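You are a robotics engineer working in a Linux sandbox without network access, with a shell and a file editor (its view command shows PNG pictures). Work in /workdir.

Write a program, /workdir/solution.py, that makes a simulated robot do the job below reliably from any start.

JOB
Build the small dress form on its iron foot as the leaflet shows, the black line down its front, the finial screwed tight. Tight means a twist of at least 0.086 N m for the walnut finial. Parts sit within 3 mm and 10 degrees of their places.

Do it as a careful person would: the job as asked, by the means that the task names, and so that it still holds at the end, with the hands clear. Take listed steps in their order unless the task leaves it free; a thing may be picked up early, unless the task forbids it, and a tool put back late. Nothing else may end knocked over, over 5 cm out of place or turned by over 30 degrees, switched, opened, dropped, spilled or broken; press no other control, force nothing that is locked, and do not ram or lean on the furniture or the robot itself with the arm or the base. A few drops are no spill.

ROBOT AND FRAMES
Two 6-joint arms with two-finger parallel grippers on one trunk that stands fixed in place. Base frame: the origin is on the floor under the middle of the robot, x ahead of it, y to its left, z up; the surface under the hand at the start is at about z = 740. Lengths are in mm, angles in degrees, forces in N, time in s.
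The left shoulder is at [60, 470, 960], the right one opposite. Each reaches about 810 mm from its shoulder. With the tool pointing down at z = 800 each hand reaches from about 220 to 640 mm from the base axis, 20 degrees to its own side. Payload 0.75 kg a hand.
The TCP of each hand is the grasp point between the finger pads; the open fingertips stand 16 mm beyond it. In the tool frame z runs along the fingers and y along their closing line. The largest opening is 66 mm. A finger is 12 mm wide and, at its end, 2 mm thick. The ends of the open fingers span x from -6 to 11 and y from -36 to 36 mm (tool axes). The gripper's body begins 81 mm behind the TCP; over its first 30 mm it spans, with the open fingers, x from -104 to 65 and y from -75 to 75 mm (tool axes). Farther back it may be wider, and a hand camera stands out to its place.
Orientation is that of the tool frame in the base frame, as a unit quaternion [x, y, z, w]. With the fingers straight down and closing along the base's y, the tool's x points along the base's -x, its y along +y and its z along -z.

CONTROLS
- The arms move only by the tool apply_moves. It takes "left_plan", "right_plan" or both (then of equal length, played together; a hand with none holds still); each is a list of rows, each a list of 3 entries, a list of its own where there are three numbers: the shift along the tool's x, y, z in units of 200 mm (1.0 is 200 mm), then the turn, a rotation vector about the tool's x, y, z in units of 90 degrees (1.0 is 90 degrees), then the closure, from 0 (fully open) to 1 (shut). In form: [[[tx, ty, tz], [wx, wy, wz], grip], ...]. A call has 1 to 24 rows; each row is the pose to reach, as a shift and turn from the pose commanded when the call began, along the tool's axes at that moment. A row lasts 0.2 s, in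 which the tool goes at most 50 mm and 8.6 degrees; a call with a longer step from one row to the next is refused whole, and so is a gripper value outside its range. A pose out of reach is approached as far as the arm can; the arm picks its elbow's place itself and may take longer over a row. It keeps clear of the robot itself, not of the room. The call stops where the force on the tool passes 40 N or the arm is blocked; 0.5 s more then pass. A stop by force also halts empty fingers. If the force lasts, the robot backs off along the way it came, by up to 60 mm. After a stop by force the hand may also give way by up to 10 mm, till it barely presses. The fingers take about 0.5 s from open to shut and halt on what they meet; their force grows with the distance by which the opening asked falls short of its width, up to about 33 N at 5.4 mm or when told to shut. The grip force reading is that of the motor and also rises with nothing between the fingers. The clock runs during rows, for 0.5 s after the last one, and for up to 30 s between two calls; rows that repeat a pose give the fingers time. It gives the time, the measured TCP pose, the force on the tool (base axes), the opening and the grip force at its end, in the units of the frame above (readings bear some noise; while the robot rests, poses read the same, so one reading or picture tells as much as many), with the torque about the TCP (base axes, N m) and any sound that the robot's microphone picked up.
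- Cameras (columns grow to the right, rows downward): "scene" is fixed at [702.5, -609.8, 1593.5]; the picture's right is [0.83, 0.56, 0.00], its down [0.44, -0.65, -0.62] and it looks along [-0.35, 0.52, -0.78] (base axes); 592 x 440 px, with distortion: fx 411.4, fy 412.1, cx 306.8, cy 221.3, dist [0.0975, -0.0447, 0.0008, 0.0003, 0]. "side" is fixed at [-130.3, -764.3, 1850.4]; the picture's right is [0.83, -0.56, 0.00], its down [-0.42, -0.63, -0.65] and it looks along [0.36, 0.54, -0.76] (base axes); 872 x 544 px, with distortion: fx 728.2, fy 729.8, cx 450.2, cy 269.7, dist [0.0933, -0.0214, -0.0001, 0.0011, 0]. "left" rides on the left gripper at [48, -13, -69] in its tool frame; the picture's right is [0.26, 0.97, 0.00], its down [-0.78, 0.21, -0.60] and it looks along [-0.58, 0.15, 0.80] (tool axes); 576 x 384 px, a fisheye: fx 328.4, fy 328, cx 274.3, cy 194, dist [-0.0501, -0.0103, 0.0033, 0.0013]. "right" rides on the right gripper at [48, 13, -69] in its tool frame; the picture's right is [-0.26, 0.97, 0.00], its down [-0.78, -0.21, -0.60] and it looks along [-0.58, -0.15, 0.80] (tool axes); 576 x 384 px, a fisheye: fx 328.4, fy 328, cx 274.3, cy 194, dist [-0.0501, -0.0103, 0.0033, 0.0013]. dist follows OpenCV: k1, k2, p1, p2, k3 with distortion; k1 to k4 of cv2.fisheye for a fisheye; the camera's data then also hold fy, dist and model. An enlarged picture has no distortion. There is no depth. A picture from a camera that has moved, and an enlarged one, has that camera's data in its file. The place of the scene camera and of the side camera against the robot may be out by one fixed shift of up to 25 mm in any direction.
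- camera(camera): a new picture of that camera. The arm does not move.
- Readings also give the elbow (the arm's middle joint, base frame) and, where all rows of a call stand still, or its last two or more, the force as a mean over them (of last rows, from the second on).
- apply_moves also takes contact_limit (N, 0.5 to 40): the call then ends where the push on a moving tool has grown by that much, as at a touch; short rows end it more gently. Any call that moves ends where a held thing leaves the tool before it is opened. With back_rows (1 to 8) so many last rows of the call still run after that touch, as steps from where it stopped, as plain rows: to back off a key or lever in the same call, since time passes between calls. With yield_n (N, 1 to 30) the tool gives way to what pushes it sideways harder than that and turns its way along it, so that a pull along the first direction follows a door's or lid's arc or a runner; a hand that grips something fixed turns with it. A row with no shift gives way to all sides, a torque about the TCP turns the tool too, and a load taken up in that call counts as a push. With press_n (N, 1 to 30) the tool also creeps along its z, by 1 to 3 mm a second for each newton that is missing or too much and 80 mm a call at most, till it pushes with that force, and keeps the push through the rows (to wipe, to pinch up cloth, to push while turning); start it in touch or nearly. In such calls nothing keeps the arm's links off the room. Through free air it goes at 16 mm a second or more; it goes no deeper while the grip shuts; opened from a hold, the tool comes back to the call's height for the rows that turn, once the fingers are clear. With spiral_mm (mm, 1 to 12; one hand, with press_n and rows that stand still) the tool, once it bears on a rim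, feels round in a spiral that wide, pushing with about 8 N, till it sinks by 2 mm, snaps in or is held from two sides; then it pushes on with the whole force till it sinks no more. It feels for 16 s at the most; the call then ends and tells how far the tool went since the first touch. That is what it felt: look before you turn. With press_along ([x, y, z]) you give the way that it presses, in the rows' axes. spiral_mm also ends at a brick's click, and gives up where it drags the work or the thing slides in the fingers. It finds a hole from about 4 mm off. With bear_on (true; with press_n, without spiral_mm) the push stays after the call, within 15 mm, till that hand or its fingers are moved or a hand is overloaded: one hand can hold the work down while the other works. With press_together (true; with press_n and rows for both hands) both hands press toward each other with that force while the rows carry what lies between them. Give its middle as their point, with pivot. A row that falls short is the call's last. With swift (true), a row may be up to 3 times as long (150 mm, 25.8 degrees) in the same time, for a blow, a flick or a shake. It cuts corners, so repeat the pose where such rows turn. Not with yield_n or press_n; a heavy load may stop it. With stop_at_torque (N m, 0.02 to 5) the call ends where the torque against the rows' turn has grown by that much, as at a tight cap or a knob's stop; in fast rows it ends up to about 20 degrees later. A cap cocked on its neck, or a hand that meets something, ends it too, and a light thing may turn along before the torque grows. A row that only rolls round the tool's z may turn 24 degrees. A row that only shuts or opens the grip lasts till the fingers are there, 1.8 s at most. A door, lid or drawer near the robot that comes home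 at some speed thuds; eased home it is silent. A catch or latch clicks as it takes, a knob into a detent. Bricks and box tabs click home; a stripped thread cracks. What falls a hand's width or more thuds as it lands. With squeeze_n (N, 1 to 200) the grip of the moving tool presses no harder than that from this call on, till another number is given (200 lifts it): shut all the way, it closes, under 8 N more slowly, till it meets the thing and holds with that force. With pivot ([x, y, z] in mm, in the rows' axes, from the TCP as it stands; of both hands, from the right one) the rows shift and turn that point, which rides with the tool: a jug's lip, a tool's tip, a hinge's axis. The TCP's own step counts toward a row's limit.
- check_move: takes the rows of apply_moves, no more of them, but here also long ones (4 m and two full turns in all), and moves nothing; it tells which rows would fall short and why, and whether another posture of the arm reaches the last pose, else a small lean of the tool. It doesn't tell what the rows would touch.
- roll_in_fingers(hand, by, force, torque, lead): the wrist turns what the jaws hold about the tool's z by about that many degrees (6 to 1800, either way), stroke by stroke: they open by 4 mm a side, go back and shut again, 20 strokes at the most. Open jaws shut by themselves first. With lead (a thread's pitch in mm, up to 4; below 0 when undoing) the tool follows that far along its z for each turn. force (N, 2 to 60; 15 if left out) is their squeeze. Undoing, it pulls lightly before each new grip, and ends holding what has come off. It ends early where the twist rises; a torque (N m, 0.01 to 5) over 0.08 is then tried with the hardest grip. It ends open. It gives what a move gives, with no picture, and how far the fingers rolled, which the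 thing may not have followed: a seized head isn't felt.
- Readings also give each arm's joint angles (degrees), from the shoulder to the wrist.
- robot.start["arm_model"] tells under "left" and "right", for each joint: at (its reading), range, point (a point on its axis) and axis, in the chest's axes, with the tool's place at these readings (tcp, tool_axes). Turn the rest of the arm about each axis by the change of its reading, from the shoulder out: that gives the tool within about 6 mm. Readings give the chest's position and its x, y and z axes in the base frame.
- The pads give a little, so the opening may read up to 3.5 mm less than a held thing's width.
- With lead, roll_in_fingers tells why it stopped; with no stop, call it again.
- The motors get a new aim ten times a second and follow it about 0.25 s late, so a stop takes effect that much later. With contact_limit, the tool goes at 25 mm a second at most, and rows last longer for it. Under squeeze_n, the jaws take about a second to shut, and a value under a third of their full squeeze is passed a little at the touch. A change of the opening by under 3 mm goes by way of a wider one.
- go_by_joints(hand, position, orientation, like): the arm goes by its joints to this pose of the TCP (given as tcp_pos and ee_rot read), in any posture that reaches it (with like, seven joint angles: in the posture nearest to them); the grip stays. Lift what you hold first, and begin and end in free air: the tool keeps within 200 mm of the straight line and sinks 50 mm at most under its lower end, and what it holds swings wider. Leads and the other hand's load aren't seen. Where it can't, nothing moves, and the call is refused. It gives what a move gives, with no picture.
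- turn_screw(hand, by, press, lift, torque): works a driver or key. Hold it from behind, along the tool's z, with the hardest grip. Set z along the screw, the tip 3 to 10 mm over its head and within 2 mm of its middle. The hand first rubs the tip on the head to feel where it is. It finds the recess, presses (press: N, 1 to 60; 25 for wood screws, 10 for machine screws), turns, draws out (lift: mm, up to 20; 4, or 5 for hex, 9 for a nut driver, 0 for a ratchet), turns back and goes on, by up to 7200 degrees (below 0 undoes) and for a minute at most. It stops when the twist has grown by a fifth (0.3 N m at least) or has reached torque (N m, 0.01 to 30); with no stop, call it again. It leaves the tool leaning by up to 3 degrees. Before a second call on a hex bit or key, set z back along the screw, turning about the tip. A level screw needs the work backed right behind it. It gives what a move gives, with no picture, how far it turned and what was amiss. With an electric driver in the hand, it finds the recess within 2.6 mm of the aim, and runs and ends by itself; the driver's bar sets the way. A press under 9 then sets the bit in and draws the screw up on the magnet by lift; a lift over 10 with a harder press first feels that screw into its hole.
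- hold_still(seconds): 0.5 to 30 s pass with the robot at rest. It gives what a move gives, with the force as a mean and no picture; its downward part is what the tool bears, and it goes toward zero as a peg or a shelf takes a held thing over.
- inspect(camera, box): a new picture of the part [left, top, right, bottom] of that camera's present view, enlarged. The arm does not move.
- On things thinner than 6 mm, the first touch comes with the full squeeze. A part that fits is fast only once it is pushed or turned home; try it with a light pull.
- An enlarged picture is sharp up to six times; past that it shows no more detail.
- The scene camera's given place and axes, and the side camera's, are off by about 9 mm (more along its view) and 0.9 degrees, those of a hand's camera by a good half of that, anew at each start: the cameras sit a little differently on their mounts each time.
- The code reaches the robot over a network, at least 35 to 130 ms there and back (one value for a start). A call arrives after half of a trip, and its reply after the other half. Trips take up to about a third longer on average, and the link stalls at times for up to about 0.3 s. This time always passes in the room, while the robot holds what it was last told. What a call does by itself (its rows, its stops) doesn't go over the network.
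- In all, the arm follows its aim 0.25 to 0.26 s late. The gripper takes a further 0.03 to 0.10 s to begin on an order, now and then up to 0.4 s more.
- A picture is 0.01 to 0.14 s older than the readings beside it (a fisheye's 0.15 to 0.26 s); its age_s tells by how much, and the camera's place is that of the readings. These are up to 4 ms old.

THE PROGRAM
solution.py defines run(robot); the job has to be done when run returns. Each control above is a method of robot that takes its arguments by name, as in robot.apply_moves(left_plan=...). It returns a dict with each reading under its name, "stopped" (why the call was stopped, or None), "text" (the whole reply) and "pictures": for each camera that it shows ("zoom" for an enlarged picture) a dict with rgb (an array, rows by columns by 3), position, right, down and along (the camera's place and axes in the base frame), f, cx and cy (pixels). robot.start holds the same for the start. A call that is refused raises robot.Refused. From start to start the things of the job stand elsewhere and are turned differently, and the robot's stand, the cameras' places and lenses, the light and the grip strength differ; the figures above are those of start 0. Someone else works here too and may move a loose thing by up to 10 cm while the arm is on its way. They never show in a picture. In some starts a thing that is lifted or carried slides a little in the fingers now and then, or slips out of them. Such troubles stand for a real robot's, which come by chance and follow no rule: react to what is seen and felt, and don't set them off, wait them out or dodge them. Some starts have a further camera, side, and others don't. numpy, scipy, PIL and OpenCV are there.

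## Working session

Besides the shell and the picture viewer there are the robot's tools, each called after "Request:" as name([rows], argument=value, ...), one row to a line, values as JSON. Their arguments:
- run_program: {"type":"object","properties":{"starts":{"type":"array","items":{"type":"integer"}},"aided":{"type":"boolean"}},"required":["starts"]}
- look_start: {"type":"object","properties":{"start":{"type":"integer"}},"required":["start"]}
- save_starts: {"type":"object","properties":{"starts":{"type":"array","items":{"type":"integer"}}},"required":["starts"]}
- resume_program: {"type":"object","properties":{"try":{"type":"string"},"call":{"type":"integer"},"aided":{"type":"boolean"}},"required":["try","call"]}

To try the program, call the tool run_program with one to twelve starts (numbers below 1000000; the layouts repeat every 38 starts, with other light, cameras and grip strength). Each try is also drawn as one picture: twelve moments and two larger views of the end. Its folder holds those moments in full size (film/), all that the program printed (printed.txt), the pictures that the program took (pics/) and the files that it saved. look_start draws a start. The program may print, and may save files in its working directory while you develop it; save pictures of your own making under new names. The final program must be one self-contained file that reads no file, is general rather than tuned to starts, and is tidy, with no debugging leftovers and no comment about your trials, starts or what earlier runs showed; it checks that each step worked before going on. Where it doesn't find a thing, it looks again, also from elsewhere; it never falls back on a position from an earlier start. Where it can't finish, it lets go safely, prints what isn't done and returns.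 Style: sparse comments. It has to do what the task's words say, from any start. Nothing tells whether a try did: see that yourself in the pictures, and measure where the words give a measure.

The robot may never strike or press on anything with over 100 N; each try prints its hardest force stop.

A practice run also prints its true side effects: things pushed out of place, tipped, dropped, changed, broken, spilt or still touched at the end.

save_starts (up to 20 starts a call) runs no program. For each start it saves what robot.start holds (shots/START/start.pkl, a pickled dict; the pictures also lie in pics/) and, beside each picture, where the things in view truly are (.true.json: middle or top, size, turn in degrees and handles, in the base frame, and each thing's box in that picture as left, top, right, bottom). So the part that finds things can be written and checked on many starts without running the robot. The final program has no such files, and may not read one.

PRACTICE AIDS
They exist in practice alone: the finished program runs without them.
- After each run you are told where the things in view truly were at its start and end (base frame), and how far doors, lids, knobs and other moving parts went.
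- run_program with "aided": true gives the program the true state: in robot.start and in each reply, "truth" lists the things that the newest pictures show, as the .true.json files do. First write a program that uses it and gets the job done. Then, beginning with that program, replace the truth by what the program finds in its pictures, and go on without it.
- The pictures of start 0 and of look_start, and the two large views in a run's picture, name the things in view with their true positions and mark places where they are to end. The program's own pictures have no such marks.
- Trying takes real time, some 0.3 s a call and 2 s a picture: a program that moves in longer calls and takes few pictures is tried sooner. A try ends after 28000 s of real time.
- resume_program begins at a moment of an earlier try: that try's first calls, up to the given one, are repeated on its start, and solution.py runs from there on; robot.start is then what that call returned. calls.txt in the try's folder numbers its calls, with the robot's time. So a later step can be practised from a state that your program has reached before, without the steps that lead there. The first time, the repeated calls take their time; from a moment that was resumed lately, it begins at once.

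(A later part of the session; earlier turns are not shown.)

```bash
cd /workdir && cat src/d_arm.py src/e_bench.py
```

```text
# ---------------------------------------------------------------- arms

CRANK, LINK, HAND, OPENING = 59.6, 300.0, 199.7, 66.0
LOWEST, HIGHEST = np.array([-165, -60, 14, -165, 13, -165]), np.array([165, 68, 160, 165, 121, 165])
PARK = np.array([0.0, -25, 108, 0, 97, 0])
PLAY = np.array([0.28, 0.7, 0.4, 0.07, 0.05, 0.2])
PAD = np.array([2.5, 0.0, 9.0])
FINGER = Solid([rectangle(-75, -20, 20, 5, 26), rectangle(-45, -28, 30, 4, 28),
                rectangle(-22, -19, 20, 2.5, 22), rectangle(16, -2.5, 8, 0, 2)])


class Trouble(Exception):
    """A step did not work out."""


def finger_poses(tool, width):
    return [tool @ np.diag([1, side, 1, 1]) @ pose((0, width / 2, 0)) for side in (1, -1)]


def hinge(axis, angle, shift=(0, 0, 0)):
    c, s = math.cos(math.radians(angle)), math.sin(math.radians(angle))
    x, y, z = shift
    if axis == "y":
        return np.array([[c, 0, s, x], [0, 1, 0, y], [-s, 0, c, z], [0, 0, 0, 1]])
    return np.array([[c, -s, 0, x], [s, c, 0, y], [0, 0, 1, z], [0, 0, 0, 1]])


class Arm:
    """Works in true joint angles: what the motors read, plus offsets that the pictures give."""

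    def __init__(self, robot, side):
        self.robot, self.side = robot, side
        self.shoulder = np.add(robot.start["chest position"], robot.start["arm_model"][side]["point"][1])
        self.offset, self.sag, self.trend = np.zeros(6), np.zeros(6), np.zeros(6)
        self.closure, self.load, self.grip, self.astray = 0.0, None, None, False
        self.read(robot.start)
        self.command = self.aim = self.motors
        self.camera = Camera(robot, side, self)

    def fk(self, q):
        return (hinge("z", q[0], self.shoulder) @ hinge("y", q[1]) @ hinge("y", q[2], (CRANK, 0, LINK))
                @ hinge("z", q[3], (0, 0, LINK)) @ hinge("y", q[4]) @ hinge("z", q[5], (0, 0, HAND)))

    def ik(self, T):
        x, y, z = T[:3, 3] - HAND * T[:3, 2] - self.shoulder
        upper, crank = math.hypot(CRANK, LINK), math.degrees(math.atan2(CRANK, LINK))
        d = min(max(math.hypot(x, y, z), 20), upper + LINK - 1e-6)
        swing, lean = math.degrees(math.atan2(y, x)), math.degrees(math.atan2(math.hypot(x, y), z))
        first = lean - math.degrees(math.acos((upper ** 2 + d * d - LINK ** 2) / (2 * upper * d))) - crank
        second = lean + math.degrees(math.acos((LINK ** 2 + d * d - upper ** 2) / (2 * LINK * d)))
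        M = (hinge("z", swing) @ hinge("y", second)).T @ T
        wrist = math.atan2(M[1, 2], M[0, 2]), math.acos(max(-1, min(1, M[2, 2]))), math.atan2(M[2, 1], -M[2, 0])
        return np.array([swing, first, second - first, *map(math.degrees, wrist)])

    def solve(self, T, spare=0):
        q, spare = self.ik(T), spare * np.array([1, 0.25, 0.8, 1, 0.5, 1])
        return q if ((q > LOWEST + spare) & (q < HIGHEST - spare)).all() else None

    @property
    def joints(self):
        return self.motors + self.offset

    @property
    def tool(self):
        return self.fk(self.joints)

    @property
    def load_pose(self):
        return self.tool @ inv(self.grip)

    def read(self, reply):
        *axis, w = reply[self.side + "_ee_rot"]
        turn = unit(axis) * 2 * math.degrees(math.atan2(norm(axis), w))
        self.motors = self.ik(pose(reply[self.side + "_tcp_pos"], turn))
        self.width, self.twist = reply[self.side + "_width"], reply[self.side + "_wrist_torque"][2]
        return reply

    def reset(self, q):
        """Goes to a posture by the robot's own path, after which the commanded pose is known exactly."""
        T = self.fk(q - self.offset)
        turn = np.radians(turn_of(T))
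        mirror = 1 if self.side == "right" else -1
        self.read(self.robot.go_by_joints(
            hand=self.side, position=T[:3, 3].tolist(),
            orientation=[*(unit(turn) * math.sin(norm(turn) / 2)).tolist(), math.cos(norm(turn) / 2)],
            like=np.insert((q - self.offset) * [mirror, 1, 1, mirror, 1, mirror], 2, 0).tolist()))
        self.command, self.aim, self.astray = q - self.offset, q, False

    def send(self, commands, **options):
        """Plays motor commands, one a row, or more where the step is too long for one."""
        path = []
        for a, b in zip([self.command, *commands], commands):
            shift, turn = gap(self.fk(a), self.fk(b))
            most = 8.2 if np.abs(a - b)[:5].max() > 1e-6 else 23
            path += list(np.linspace(a, b, int(max(norm(shift) / 47, norm(turn) / most)) + 2)[1:])
        for first in range(0, len(path), 24):
            start = inv(self.fk(self.command))
            steps = [start @ self.fk(q) for q in path[first:first + 24]]
            rows = [[(T[:3, 3] / 200).tolist(), (turn_of(T) / 90).tolist(), self.closure] for T in steps]
            reply = self.read(self.robot.apply_moves(**{self.side + "_plan": rows}, **options))
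            self.command = path[first + len(rows) - 1]
            if reply["stopped"] or norm(gap(self.fk(self.command), self.fk(self.motors))[0]) > 45:
                self.command, self.aim, self.astray = self.motors, self.joints, True
                if "torque grew" in (reply["stopped"] or ""):
                    break
                raise Trouble(f"the {self.side} arm stopped: {reply['stopped'] or 'short of its aim'}")
        return reply

    def roll(self, by, pace=22.0, **options):
        """Turns the last joint alone, by `pace` degrees a row."""
        path = np.linspace(self.command, self.command + [0, 0, 0, 0, 0, by], int(abs(by) / pace) + 2)[1:]
        for stretch in np.array_split(path, int(abs(by) / 155) + 1):
            self.send(stretch, **options)
        self.aim = self.joints

    def follow(self, path, rest=1):
        """Plays postures, one a row, leading each joint by its friction."""
        commands = []
        for q in path:
            self.trend = np.clip(self.trend + (q - self.aim) / 0.1, -1, 1)
            self.aim = q
            commands.append(q - self.offset + self.sag + PLAY * self.trend)
        self.send(commands + commands[-1:] * rest)

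    def travel(self, stations):
        """Sweeps through postures in free air, gently at both ends."""
        stations = [self.aim, *stations]
        dense = np.concatenate([np.linspace(a, b, 25) for a, b in zip(stations, stations[1:])])
        poses = [self.fk(q) for q in dense]
        steps = [max(norm(s) / 40, norm(t) / 7.2) + 1e-6 for s, t in map(gap, poses, poses[1:])]
        run = np.r_[0, np.cumsum(steps)]
        calls = math.ceil(run[-1] / 21)
        rows = np.arange(math.ceil(run[-1] / calls + 1))
        pace = np.minimum(np.minimum(rows, rows[::-1]) + 0.5, 1)
        for k in range(calls):
            at = (k + np.cumsum(pace) / pace.sum()) * run[-1] / calls
            self.follow(np.transpose([np.interp(at, run, column) for column in dense.T]), int(k == calls - 1))
        self.learn()

    def learn(self):
        self.sag = (self.sag + 0.6 * (self.aim - self.joints)).clip(-2, 2)
        self.aim = self.joints

    def relax(self):
        """From the next row on, no joint strains against its friction, so that none slips by itself."""
        self.aim, self.trend = self.joints, np.zeros(6)

    def glide(self, T, step=12.0, rest=1):
        """Moves the tool along a straight line."""
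        start = self.fk(self.aim)
        shift, turn = gap(start, T)
        n = math.ceil(max(norm(shift) / step, norm(turn) / 6, 0.5))
        path = [self.ik(moved(start, shift * k / n, turn * k / n)) for k in range(1, n + 1)]
        for first in range(0, n, 22):
            self.follow(path[first:first + 22], rest)

    def open(self, width=OPENING):
        self.closure = max(0.0, 1 - width / OPENING)
        self.send([self.command])

    def shut(self):
        self.open(0)


# ---------------------------------------------------------------- what is where

FOUND, SURE = 0.52, 0.68


class Bench:
    """The known places of things, and the sightings from which the arms and their cameras are calibrated."""

    def __init__(self, arms):
        self.arms = arms
        self.kit, self.board, self.leaflet = make_kit(), make_board(), make_leaflet()
        self.table = 740.0
        self.trails, self.old_trails = {}, []

    def standing(self, *without):
        return [(part, part.pose) for part in self.kit if part.pose is not None and part not in without]

    def missing(self):
        return [part for part in self.kit if part.pose is None]

    def blockers(self, view, centre, radius, *without):
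        """The known parts that may hide a ball of space."""
        ray = centre - view.eye
        return [(part.solids[0], T, 1.0) for part, T in self.standing(*without)
                if (part.centre - view.eye) @ ray > 0 and view.eye[2] > T[2, 3] + part.top
                and norm(np.cross(part.centre - view.eye, unit(ray))) < radius + part.radius]

    def on_board(self, points):
        """How far inside the board's edge points lie."""
        return (BOARD[:2] - np.abs(apply(inv(self.board.pose), points)[..., :2])).min(-1)

    def rested(self, view, part, fit):
        """A fitted pose, moved along the line of sight until it rests on the board or on the table."""
        T = fit.pose
        centre = apply(T, part.middle)
        inside = self.on_board(centre) if self.board.pose is not None else 20
        if tilt_of(T) < (12 if inside > 8 else 4):
            T = placed(levelled(T), part.middle, centre)
            inside += 8
        level = self.table + BOARD[2] * (inside > 2)
        ray = unit(centre - view.eye)
        fit.afloat = (level - apply(T, part.corners)[:, 2].min()) / ray[2]
        return moved(T, ray * fit.afloat) if abs(fit.afloat) < 4 * depth_doubt(view, part, fit) else fit.pose

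    def note(self, view, part, fit):
        """Takes a fit as the place of a loose part."""
        T = self.rested(view, part, fit)
        if part.pose is None or norm(gap(part.pose, T)[0]) > 8:
            self.forget(part)
        part.pose = T
        self.log(view, part, fit)

    def log(self, view, part, fit):
        if view.camera.arm:
            seen = apply(inv(view.pose), apply(fit.pose, part.middle))
            self.trails.setdefault(part, []).append((view.camera, view.motors, seen, depth_doubt(view, part, fit)))

    def forget(self, part):
        if part in self.trails:
            self.old_trails.append((self.trails.pop(part), self.known_height(part)))
        part.pose = None

    def known_height(self, part):
        flat = part.pose is not None and tilt_of(part.pose) < 1 and part.pose[2, 3] < self.table + 22
        if flat and (self.board.pose is None or self.on_board(part.centre) > 8):
            return BOARD[2] + part.middle[2]
        return None

    def calibrate(self):
        """Joint offsets, camera mounts and table height that make all sightings of each thing agree."""
        knobs = [(arm, values, i) for arm in self.arms for values in (arm.offset, arm.camera.error) for i in range(6)]
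        prior = 1 / np.square([1, 0.7, 0.7, 2.5, 2, 5, 4, 4, 5, 0.6, 0.6, 0.6] * 2 + [3.0])
        trails = self.old_trails + [(trail, self.known_height(part)) for part, trail in self.trails.items()]
        for tolerance in (40, 15, 6, 3, 2.5):
            H = np.diag(prior)
            g = -prior * np.array([values[i] for _, values, i in knobs] + [self.table - 740])
            cache = {}
            for trail, height in trails:
                terms = []
                for camera, motors, seen, depth in trail:
                    if id(motors) not in cache:
                        cache[id(motors)] = camera_rates(camera, motors, knobs)
                    C, rates = cache[id(motors)]
                    ray = C[:3, :3] @ unit(seen)
                    spread = np.eye(3) * (0.3 + 0.0015 * norm(seen)) ** 2 + np.outer(ray, ray) * depth ** 2
                    terms.append((apply(C, seen), (rates @ np.r_[seen, 1]).T, np.linalg.inv(spread)))
                if height:
                    rates = np.zeros((3, len(prior)))
                    rates[2, -1] = 1
                    terms.append((UP * (self.table + height), rates, np.diag([0, 0, 4.0])))
                places, rates, weights = map(np.array, zip(*terms))
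                W = weights
                for _ in range(4):
                    miss = places - np.linalg.solve(W.sum(0), np.einsum("nij,nj->i", W, places))
                    off = np.einsum("ni,nij,nj->n", miss, weights, miss)
                    used, W = W, weights / (1 + off / tolerance ** 2)[:, None, None]
                rates = rates - np.linalg.solve(used.sum(0), (used @ rates).sum(0))
                H += np.einsum("nia,nib->ab", rates, used @ rates)
                g -= np.einsum("ni,nia->a", miss, used @ rates)
            step = np.linalg.solve(H, g)
            for (_, values, i), change in zip(knobs, step):
                values[i] += change
            self.table += step[-1]
        for arm in self.arms:
            arm.aim = arm.joints

    def spot(self, view, part, guesses, radius, doubt=(6, 6, 6, 5, 5, 10), blockers=()):
        """The best fit of a part within a distance of guesses that share their middle, or None."""
        if view is None:
            return None
        centre = apply(guesses[0], part.middle)
        sight = unit(view.eye - centre)
        normal = UP if sight[2] > 0.5 else sight
        extent = radius + 1.1 * part.radius / (sight @ normal) + 4
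        blockers = [*blockers, *self.blockers(view, centre, extent, part)]
        grain = max(1.4 * view.grain(centre), extent / 90, part.radius / 45)
        chart = Chart(view, levelled(pose(centre), normal), extent, grain)
        fit = best_fit(view, chart, part, [chart.slide(part, T, radius) for T in guesses], doubt, blockers)
        return fit if fit.quality > FOUND else None

    def scan(self, view, parts, beyond=60, tumbled=False):
        """Searches a whole view, up to a distance beyond the board, for loose parts: a list of (part, fit)."""
        level = self.table + BOARD[2]
        cell = np.clip(0.11 * (view.eye[2] - level), 20, 50)
        cells = np.array([(x, y, level) for x in np.arange(200 + cell, 850, 2 * cell)
                          for y in np.arange(-900, 900, 2 * cell)])
        cells = cells[view.clear(cells[:, None] + rectangle(14, -cell, cell, -cell, cell) * [0.6, 0.6, 1]).any(1)]
        cells = cells[self.in_range(cells, beyond, cell)]
        if not len(cells) or not parts:
            return []
        centre, radius = (cells.min(0) + cells.max(0)) / 2 + UP * 14, np.ptp(cells, axis=0).max() / 2 + cell + 75
        sheet = [] if self.leaflet.pose is None else [(self.leaflet.solids[0], self.leaflet.pose, 5.0)]
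        chart = Chart(view, pose(centre), radius, max(1.3, radius / 250), sheet + self.blockers(view, centre, radius))
        columns, rows = chart.pixel(cells + UP * 14).astype(int).T
        found = []
        for part in parts:
            attitudes = part.attitudes(tumbled)
            hinted = cells[chart.hints(part, cell + 0.4 * part.radius)[rows, columns]]
            scores = [max(chart.slide(part, moved(T, c), cell + 2)[0] for T in attitudes[::2]) for c in hinted]
            for k in np.argsort(scores)[::-1][:3]:
                if scores[k] > max(0.15, 0.7 * max(scores)):
                    slides = [chart.slide(part, moved(T, hinted[k]), cell + 2) for T in attitudes]
                    blockers = sheet + self.blockers(view, hinted[k], 2 * cell + part.radius)
                    fit = best_fit(view, chart, part, slides, (15, 15, 15, 5, 5, 10), blockers)
                    if fit.quality > FOUND + 0.08 * part.round and fit.share > 0.6:
                        found.append((part, fit))
        return [(part, fit) for part, fit in found if self.in_range(fit.pose[:3, 3], beyond)]

    def in_range(self, points, beyond, slack=0):
        """On the robot's side the table ends just past the board."""
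        if self.board.pose is None:
            return points[..., 0] < 700 + slack
        ahead = apply(inv(self.board.pose), points)[..., 0] + BOARD[0]
        return (self.on_board(points) > -beyond - slack) & (ahead > -40 - slack)

    def adopt(self, sightings, slack=3):
        """Gives the parts that have no place yet those free places that, taken together, suit them best."""
        scores, spots, poses = np.zeros((len(self.kit), len(sightings))), [], {}
        for view, part, fit in sightings:
            T = self.rested(view, part, fit)
            centre = apply(T, part.middle)
            score = fit.quality / (1 + (fit.afloat / (depth_doubt(view, part, fit) + slack) / 3) ** 4)
            taken = any(other.distance(apply(inv(U), [[*centre[:2], other.centre[2]]]))[0] < 5
                        for other, U in self.standing() if abs(other.centre[2] - centre[2]) < 40
                        and (other.name != "foot" or part.last_seen is None or across(other.centre, centre) < 22))
            refuted = part.missed_at is not None and across(part.missed_at, centre) < 12
            if part.pose is None and score > FOUND - 0.04 and not taken and not refuted:
                spots.append(centre)
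                key = self.kit.index(part), int(np.argmax(across(np.array(spots), centre) < 20 + slack))
                score += 0.3 * (part.radius > 33)
                if score > scores[key]:
                    scores[key], poses[key] = score, T
        for key in zip(*linear_sum_assignment(scores, maximize=True)):
            if key in poses:
                self.kit[key[0]].pose = poses[key]

    def gather(self, views, wanted, slack):
        sightings = []
        for view in views:
            hits = self.scan(view, wanted)
            sightings += [(view, *hit) for hit in hits]
            self.adopt([(view, part, fit) for part, fit in hits if part.radius > 33 and fit.quality > 0.75], slack)
            wanted = [part for part in wanted if part.pose is None]
        self.adopt(sightings, slack)

    def digest(self, views):
        """Finds the kit and the board in overlapping views from both hands, and calibrates on them."""
        self.gather(views, [part for part in self.kit if part.radius > 33], 15)
        self.review(views, 55)
        self.find_board(views)
        self.gather(views, self.missing(), 3)
        self.review(views, 8)

    def review(self, views, radius):
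        self.trails, best = {}, {}
        for view in views:
            for part, T in self.standing():
                fit = view.clear(part.centre[None])[0] and self.spot(view, part, [T], radius, (15, 15, 15, 4, 4, 10))
                if fit and fit.share > 0.6:
                    self.log(view, part, fit)
                    if part not in best or fit.quality > best[part][1].quality:
                        best[part] = view, fit, inv(view.pose) @ fit.pose
        self.calibrate()
        for view in views:
            view.refresh()
        for part, (view, fit, seen) in best.items():
            fit.pose = view.pose @ seen
            part.pose = self.rested(view, part, fit)

    def find_board(self, views):
        places = np.array([part.centre for part, _ in self.standing()])
        frame = pose((*(places.min(0) + places.max(0))[:2] / 2, self.table + BOARD[2]))
        total, count = 0, 0
        for view in views:
            chart = Chart(view, frame, 680, 3.5, faint=0.02)
            total, count = total + np.array(chart.edges) * chart.known, count + chart.known
        chart.edges = (total + 0.05) / (count + 0.25)
        self.board.pose = max((chart.slide(self.board, frame @ spin(yaw), 220) for yaw in np.arange(-20, 20, 0.7)),
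                              key=lambda slide: slide[0])[1]
        for doubt in (3, 0.2):
            for view in views:
                fit = Fit(view, self.board, self.board.pose, [doubt, doubt, 1e-3, 1e-4, 1e-4, doubt / 5], reach=5)
                if fit.quality > 0.3:
                    self.board.pose = fit.pose

    def find_leaflet(self, cameras):
        """Trues the fixed cameras on the board. Unseen, the leaflet is taken to stand right at the board's edge."""
        board, leaflet, best = self.board, self.leaflet, FOUND
        leaflet.pose = board.pose @ pose((BOARD[0] + 30, 0, -BOARD[2]))
        for camera in cameras:
            view = camera.take(board.centre + UP * 60, 520)
            fit = self.spot(view, board, [board.pose], 40, (20, 20, 20, 1, 1, 1.5))
            if fit:
                camera.mount = board.pose @ inv(fit.pose) @ camera.mount
                view.refresh()
                guess = board.pose @ pose((BOARD[0] + 80, 0, -BOARD[2]))
                chart = Chart(view, pose(apply(guess, leaflet.middle)), 750, 5, faint=0.03)
                slides = [chart.slide(leaflet, guess @ pose((0, y, 0), (0, 0, yaw)), 45)
                          for y in (-135, -45, 45, 135) for yaw in range(-20, 21, 2)]
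                for _, T in sorted(slides, key=lambda slide: -slide[0])[:5]:
                    fit = Fit(view, leaflet, T, (30, 30, 2, 0.3, 2, 3), reach=12)
                    if fit.quality > best:
                        leaflet.pose, best = levelled(fit.pose), fit.quality


def depth_doubt(view, part, fit):
    return 0.4 + norm(fit.pose[:3, 3] - view.eye) * (0.1 + 0.3 * fit.grain) / part.radius


def camera_rates(camera, motors, knobs):
    """A hand camera's pose, and how it changes with each calibrated value."""
    C = camera.pose(motors)
    rates = np.zeros((len(knobs) + 1, 3, 4))
    for k, (arm, values, i) in enumerate(knobs):
        if arm is camera.arm:
            values[i] += 0.01
            rates[k] = (camera.pose(motors) - C)[:3] / 0.01
            values[i] -= 0.01
    return C, rates


def best_fit(view, chart, part, slides, doubt, blockers):
    """Fits the best few distinct slides, and, if none convinces, the best one leaning each way."""
    starts = []
    for _, T in sorted(slides, key=lambda slide: -slide[0]):
        if len(starts) < 3 and all(norm(gap(T, other)[1]) > 40 for other in starts):
            starts.append(T)
    reach = max(2.5, 2 * chart.step)
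    fit = max((Fit(view, part, T, doubt, blockers, reach) for T in starts), key=lambda f: f.quality)
    if 0.2 < fit.quality < SURE and doubt[3] > 2:
        centre = apply(fit.pose, part.middle)
        leans = [placed(moved(T, 0, heading(way) * lean), part.middle, centre)
                 for T in starts[:2] for way in range(0, 360, 45) for lean in (16, 36)]
        leans = sorted((chart.slide(part, T, 8) for T in leans), key=lambda slide: -slide[0])[:3]
        fit = max([fit] + [Fit(view, part, T, doubt, blockers, reach) for _, T in leans], key=lambda f: f.quality)
    return fit
```

```bash
cd /workdir && cat src/f_plan.py
```

```text
# ---------------------------------------------------------------- planning

STANDOFF = 60.0


def block(x0, x1, y0, y1, z0, z1):
    sides = [np.linspace(a, b, math.ceil((b - a) / 24) + 1) for a, b in ((x0, x1), (y0, y1), (z0, z1))]
    return np.array([p for p in itertools.product(*sides) if any(v in (s[0], s[-1]) for v, s in zip(p, sides))])


# The rail, the camera, the bracket and the wrist.
HAND_POINTS = np.r_[block(-24, 24, -79, 79, -97, -71), block(24, 68, -26, 26, -90, -66),
                    block(-117, -35, -28, 28, -135, -90), block(-36, 36, -36, 36, -225, -100)]
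FINGER_POINTS = np.concatenate([np.linspace(a, b, 6) for a, b in zip(FINGER.points, FINGER.points[4:])])
FOREARM_POINTS = block(-24, 24, -24, 24, 0, LINK)[::2]


def backed(T, distance):
    return T @ pose((0, 0, -distance))


class Grip:
    """A pose of the tool in a part's frame: pads at a point, closing line turned by yaw, fingers leaning about it."""

    def __init__(self, point, yaw, lean, width, cost=0.0):
        self.pose = placed(hinge("z", yaw) @ hinge("y", 180 - lean), PAD, point)
        self.width, self.cost = width, cost + abs(lean) / 30
        self.point, self.yaw, self.lean = point, yaw, lean
        self.opening = min(OPENING, width + 24, 2.1 * width)


def grips_for(part, T):
    leans = (0, 12, -12, 22, -22, 30, -30, 37, -37, 44, -44, 53, -53)
    height = {"foot": 24, "column": 44, "plate": 9.5, "ring": 9.2, "neck": 12, "finial": 15}.get(part.name, 11.5)
    body = part.solids[0]
    width = np.ptp(body.corners[:, 1])
    if part.round:
        level, width = bearing(np.cross(T[2, :3], UP)) + 90, min(width, 29)
        if tilt_of(T) < 60:
            return [Grip(UP * (height + abs(lean) / 20), level + yaw, lean, width)
                    for lean in leans for yaw in range(0, 360, 15)]
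        return [Grip(UP * max(share * part.height, 5), level + yaw, side * lean, width, abs(0.6 - share))
                for lean in (37, 44, 53, 66, 78, 90, 102, 114, 126, 134) for side in (1, -1)
                for yaw in (0, 15, -15, 180, 165, 195) for share in (0.6, 0.2)[:1 + (part.height > 40 and lean > 60)]]
    grips = [Grip((0, body.middle[1], height + abs(lean) / 30), yaw, lean, width) for lean in leans for yaw in (0, 180)]
    if part.name == "shoulder":  # Its sides taper: only its peg gives a hold.
        grips = []
    width = np.ptp(part.solids[1].corners[:, 1])
    return grips + [Grip(UP * (part.height + 7.3 + abs(lean) / 25), yaw + skew, lean, width + abs(skew) / 4,
                         2 * bool(grips) + abs(skew) / 8) for yaw in (0, 180) for skew in (0, 20, -20) for lean in leans]


class Planner:
    def __init__(self, bench):
        self.bench = bench
        self.builder = self.site = self.dock = None
        self.berth = 30

    def body(self, arm, q, width, load=None):
        tool = arm.fk(q)
        forearm = hinge("z", q[0], arm.shoulder) @ hinge("y", q[1]) @ hinge("y", q[2], (CRANK, 0, LINK))
        finger = FINGER_POINTS + [0, width / 2, 0]
        hand = np.r_[finger, finger * [1, -1, 1], HAND_POINTS]
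        if load:
            hand = np.r_[hand, apply(inv(arm.grip), load.corners[::2])]
        return np.r_[apply(tool, hand), apply(forearm, FOREARM_POINTS)]

    def clearance(self, points, things, berth=8):
        """The least distance from the parts, the leaflet and, less strictly, the ground."""
        bench = self.bench
        if bench.leaflet.pose is None:
            return np.minimum(points[:, 2] - bench.table - 120, 730 - points[:, 0]).min()
        least = (points[:, 2] - bench.table - BOARD[2] * (bench.on_board(points) > -1)).min() + 3
        x, y, z = apply(inv(bench.leaflet.pose), points).T
        back, half, top = LEAFLET
        least = min(least, np.maximum.reduce([0.87 * (z * back / top - x), np.abs(y) - half, z - top]).min() - 8)
        for part, T in things:
            near = points[norm(points - apply(T, part.middle)) < part.radius + 40]
            if len(near):
                stacked = T[2, 3] > bench.table + 25
                least = min(least, part.distance(apply(inv(T), near)).min() - berth * stacked)
        return least

    def room(self, arm, postures):
        """The clearance of an arm, as it is now loaded, from everything, the other arm included."""
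        points = np.concatenate([self.body(arm, q, arm.width if arm.load else OPENING, arm.load) for q in postures])
        other = self.other(arm)
        balls = apply(other.tool, [(0, 0, -25), (-25, 0, -105), (0, 0, -195)])
        apart = (norm(points[:, None] - balls) - [70, 100, 60]).min()
        return min(apart, self.clearance(points, self.bench.standing(arm.load)))

    def other(self, arm):
        return next(a for a in self.bench.arms if a is not arm)

    def route(self, arm, goal):
        """Postures that lead to the goal through free air."""
        start = arm.aim

        def lifted(q, z):
            T = arm.fk(q)
            if z <= T[2, 3]:
                return q
            inward = -heading(q[0])
            return next((p for d in range(0, 200, 15)
                         if (p := arm.solve(moved(T, UP * (z - T[2, 3]) + inward * d), 3)) is not None), q)

        def free(stations, margin):
            for a, b in zip(stations, stations[1:]):
                n = int(np.max(np.abs(b - a) / [2, 2, 3, 6, 6, 10])) + 3
                sweep = np.linspace(a, b, n)[1:-1]
                needed = min([margin] + [self.room(arm, [q]) - 2 for q in (a, b) if q is start or q is goal])
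                ends = [self.room(arm, [q]) for q in (a, b) if q is not start and q is not goal]
                if min([self.room(arm, sweep), *ends]) < needed or n > 9 and self.room(arm, sweep[3:-3]) < margin:
                    return False
            return True

        top = max(arm.fk(q)[2, 3] for q in (start, goal))
        heights = sorted([top] + [self.bench.table + z for z in (0, 110, 160, 230, 300, 370, 430)])
        ways = [[lifted(start, z), lifted(goal, z)] for z in heights]
        ways += [[a, np.r_[a[0], PARK[1:]], np.r_[b[0], PARK[1:5], b[5]], b] for a, b in ways[::2]]
        for margin in (22, 10, 2):
            for way in ways:
                stations = [start] + [q for q in way if q is not start and q is not goal] + [goal]
                if free(stations, margin):
                    return stations[1:]
        raise Trouble(f"the {arm.side} arm finds no free way")

    def gaze(self, arm, point, distance, roll=None, slant=0, azimuth=0, aside=40):
        """A posture whose camera sees a point, `aside` degrees off the fingers, from about the given direction."""
        outward = bearing(point - arm.shoulder)
        options = []
        for s, a, r in itertools.product(range(0, 90, 10), (0, 30, -30), range(-160, 180, 20)):
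            sight = hinge("z", outward + azimuth + a, point) @ hinge("y", 180 - s) @ hinge("z", r, (0, 0, -distance))
            q = arm.solve(placed(sight @ hinge("y", aside), arm.camera.mount[:3, 3], sight[:3, 3]), 8)
            if q is not None:
                turn = np.abs(q - arm.aim).max() / 2 if roll is None else abs(wrap(r - roll))
                options.append((abs(s - slant) * 3 + abs(a) / 2 + turn, q))
        return next((q for _, q in sorted(options, key=lambda o: o[0]) if self.room(arm, [q]) > 25), None)

    def display(self, arm):
        """A posture in which the fingers point toward the other arm, over the board."""
        side = np.sign(arm.shoulder[1])
        for z, x, y, yaw in itertools.product((190, 280, 380), (420, 370, 320), (70, 0, -70), (90, 65)):
            q = arm.solve(hinge("z", -side * yaw, (x, side * y, self.bench.table + z)) @ hinge("y", 90), 5)
            if q is not None and self.room(arm, [q]) > 45:
                return q
        return None

    def reaches(self, arm, T, grip, things):
        """The posture for a grip on a part at pose T, if there is room for it. May narrow the grip's opening."""
        tool = T @ grip.pose
        q = arm.solve(tool, 9) if tool[2, 2] < -0.5 and abs(tool[2, 1]) < 0.4 else None
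        if q is None or (above := arm.solve(backed(tool, STANDOFF), 4)) is None:
            return None
        if self.clearance(self.body(arm, above, OPENING), things, self.berth) > 8:
            for opening in (grip.opening, min(grip.opening, grip.width + 8)):
                if self.clearance(self.body(arm, q, opening), things, self.berth) > 3:
                    grip.opening = opening
                    return q
        return None

    def pickups(self, arm, part, T, things, most=np.inf):
        """The grips by which an arm can take a part at pose T, the best first."""
        options = []
        for grip in grips_for(part, T):
            if grip.cost <= most and (q := arm.solve(T @ grip.pose, 9)) is not None:
                options.append((grip.cost + (abs(q[5] - arm.aim[5]) + abs(q[5]) + abs(q[3])) / 400, grip))
        return (grip for _, grip in sorted(options, key=lambda o: o[0])
                if self.reaches(arm, T, grip, things) is not None)

    def stack(self, part):
        """The form on its site as it will stand before that part goes on, and the part's seat."""
        kit, T = self.bench.kit, self.site
        below = []
        for lower in kit[:kit.index(part)]:
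            below.append((lower, T))
            T = raised(T, lower.height)
        return below, T

    def later(self, part):
        """The things that will stand about when it is that part's turn."""
        kit = self.bench.kit
        return self.stack(part)[0] + self.bench.standing(*kit[:kit.index(part) + 1])

    def mounting_grip(self, part, T):
        """A straight grip by which the builder can both take the part from pose T and seat it."""
        seat = self.stack(part)[1]
        options = []
        for grip in itertools.islice(self.pickups(self.builder, part, T, self.later(part), 0), 6):
            if (q := self.builder.solve(seat @ grip.pose, 6)) is not None:
                options.append((abs(q[5] - self.builder.ik(T @ grip.pose)[5]) + 10 * len(options), grip))
        return min(options, key=lambda o: o[0])[1] if options else None

    def off_lane(self, points, site):
        """Distance from the line along which the foot slides to a site."""
        start = self.bench.kit[0].pose[:2, 3]
        way, offsets = site[:2] - start, points[..., :2] - start
        return norm(offsets - way * np.clip(offsets @ way / (way @ way + 1e-6), 0, 1)[..., None])

    def board_grid(self, margin, spacing=20):
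        x, y = BOARD[:2] - margin
        return apply(self.bench.board.pose, [(a, b, 0) for a in np.linspace(-x, x, int(2 * x / spacing) + 1)
                                             for b in np.linspace(-y, y, int(2 * y / spacing) + 1)])

    def choose_site(self):
        """The arm that builds, a place for the foot over which it can hold its hand upright, and a dock nearby
        where the other arm can leave parts for it."""
        foot = self.bench.kit[0]
        loose = [part for part, T in self.bench.standing(foot) if across(T[:3, 3], foot.centre) > 10]
        places = np.array([part.centre for part in loose]).reshape(-1, 3)
        sizes = np.array([part.half.max() for part in loose])
        docks, options = self.board_grid(25), []
        for arm in self.bench.arms:
            fetched = (across(places, arm.shoulder) > 590).sum()
            cost = (np.maximum(across(docks, self.other(arm).shoulder) - 580, 0) / 50
                    + np.maximum(across(docks, arm.shoulder) - 570, 0)
                    + (across(docks[:, None], places) < 50 + sizes).sum(1))
            for site in [foot.pose[:3, 3], *self.board_grid(72)]:
                if 330 < across(site, arm.shoulder) < 460:
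                    docking = cost + np.maximum(175 - across(docks, site), 0) / 15
                    blocking = (self.off_lane(places, site) < 68 + sizes) | (across(places, site) < 125)
                    total = across(site, foot.centre) / 100 + 1.5 * blocking.sum() + fetched
                    options.append((total + docking.min() * (fetched > 0), arm, site, docks[docking.argmin()]))
        if not options:
            raise Trouble("neither arm can work over the board")
        _, self.builder, site, self.dock = min(options, key=lambda o: o[0])
        self.site = placed(foot.pose, (0, 0, 0), site)

    def foot_astray(self):
        return across(self.bench.kit[0].centre, self.site[:3, 3]) > 15

    def haul(self, grip):
        """Postures that draw the foot to its site, the hand righting itself on the way."""
        foot = self.bench.kit[0]
        start, way = foot.pose @ grip.pose, (self.site - foot.pose)[:3, 3] * [1, 1, 0]
        way += unit(way) * 10
        return [self.builder.ik(placed(start @ hinge("y", max(grip.lean - 12, 0) * s), PAD,
                                       apply(start, PAD) + way * s - 2 * UP))
                for s in np.linspace(0, 1, int(norm(way) / 14) + 5)]

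    def hauling_grip(self):
        foot = self.bench.kit[0]
        outward = bearing(foot.centre + self.site[:3, 3] - 2 * self.builder.shoulder) - yaw_of(foot.pose)
        for lean in range(12, 54, 3):
            grip = Grip(UP * 25, outward, lean, 27)
            if self.reaches(self.builder, foot.pose, grip, []) is not None:
                return grip
        raise Trouble("the foot is out of reach")

    def lane(self):
        """Points that the foot and the hand will sweep through."""
        foot, grip = self.bench.kit[0], self.hauling_grip()
        rims = [apply(foot.pose, oval(z, 64, n=24)) + (self.site - foot.pose)[:3, 3] * s
                for s in np.linspace(0.1, 1, 15) for z in (2, 20)]
        return np.concatenate(rims + [self.body(self.builder, q, grip.opening) for q in self.haul(grip)[::2]])

    def in_the_way(self):
        """A part that lies in the foot's lane, or could not be reached once the form stands."""
        lane = self.lane() if self.foot_astray() else None
        for part, T in self.bench.standing(self.bench.kit[0]):
            if lane is not None and part.distance(apply(inv(T), lane)).min() < 6:
                return part
            if not self.within_reach(part, self.later(part)) and self.within_reach(part, self.bench.standing(part)):
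                return part
        return None

    def within_reach(self, part, things):
        return any(any(self.pickups(arm, part, part.pose, things)) for arm in self.bench.arms)

    def relocation(self, part, for_later):
        """An arm, a grip and a pose on the board from which the builder can mount the part, or None.
        A part on its side may first have to be laid so that the builder can stand it up."""
        things = self.bench.standing(part)
        lying = tilt_of(part.pose) > 60
        for most, upright in [(1.9, True), (np.inf, True)] + [(np.inf, False)] * lying:
            for arm in (self.builder, self.other(self.builder)):
                grips = (grip for grip in self.pickups(arm, part, part.pose, things, most)
                         if abs(grip.lean) < 60 or not upright)
                grips = list(itertools.islice(grips, 150))
                for grip, T in self.settings(arm, part, grips[::1 + len(grips) // 45], part.pose, for_later, upright):
                    if (self.mounting_grip(part, T) if upright else
                            any(abs(g.lean) < 50 for g in self.pickups(self.builder, part, T, things))):
                        return arm, grip, T
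        return None

    def settings(self, arm, part, grips, start, for_later=False, upright=True):
        """Grips and free poses on the board in which an arm can set down a part taken at `start`, the best first."""
        things = self.bench.standing(part)
        lane = self.lane() if self.foot_astray() else np.zeros((1, 3))
        others = np.concatenate([lane[lane[:, 2] < self.bench.table + 90], *(apply(T, p.corners) for p, T in things)])
        places = self.board_grid(22)
        space = np.min([across(places, other.centre) - other.half.mean() for other, _ in things], 0)
        space = np.minimum(space, self.off_lane(places, self.site[:3, 3]) - 64)
        if for_later:
            space = np.minimum(space, across(places, self.dock) - 50)
        space -= part.half.mean()
        apart, reach = across(places, self.site[:3, 3]), across(places, self.builder.shoulder)
        cost = np.maximum(50 - space, 0) * 4 + np.maximum(180 - apart, 0) * 3 + np.maximum(reach - 550, 0)
        cost += np.maximum((40 if upright else 80) - self.bench.on_board(places), 0) * 2
        cost += across(places, start[:3, 3] if arm is self.builder else arm.shoulder)
        usable = (space > 8) & (reach > 250) & (reach < 578) & (across(places, arm.shoulder) < 740) & bool(grips)
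        attitude = spin(0) if upright else spin(-bearing(start[:3, 2])) @ placed(start, part.middle, (0, 0, 0))
        attitude = raised(attitude, -apply(attitude, part.corners)[:, 2].min())
        for place in places[usable][np.argsort(cost[usable])][:80]:
            options = []
            for grip in grips:
                taken = arm.ik(start @ grip.pose)
                outward = bearing(place - arm.shoulder) - grip.yaw * upright
                for yaw in range(0, 360, 30):
                    T = hinge("z", outward + yaw, place) @ attitude
                    if (q := arm.solve(T @ grip.pose, 9)) is not None:
                        options.append((grip.cost + np.abs(q - taken).max() / 150 + abs(taken[5]) / 400, grip, T))
            for _, grip, T in sorted(options, key=lambda o: o[0])[:12]:
                if part.distance(apply(inv(T), others)).min() > 9 and self.reaches(arm, T, grip, things) is not None:
                    yield grip, T
```

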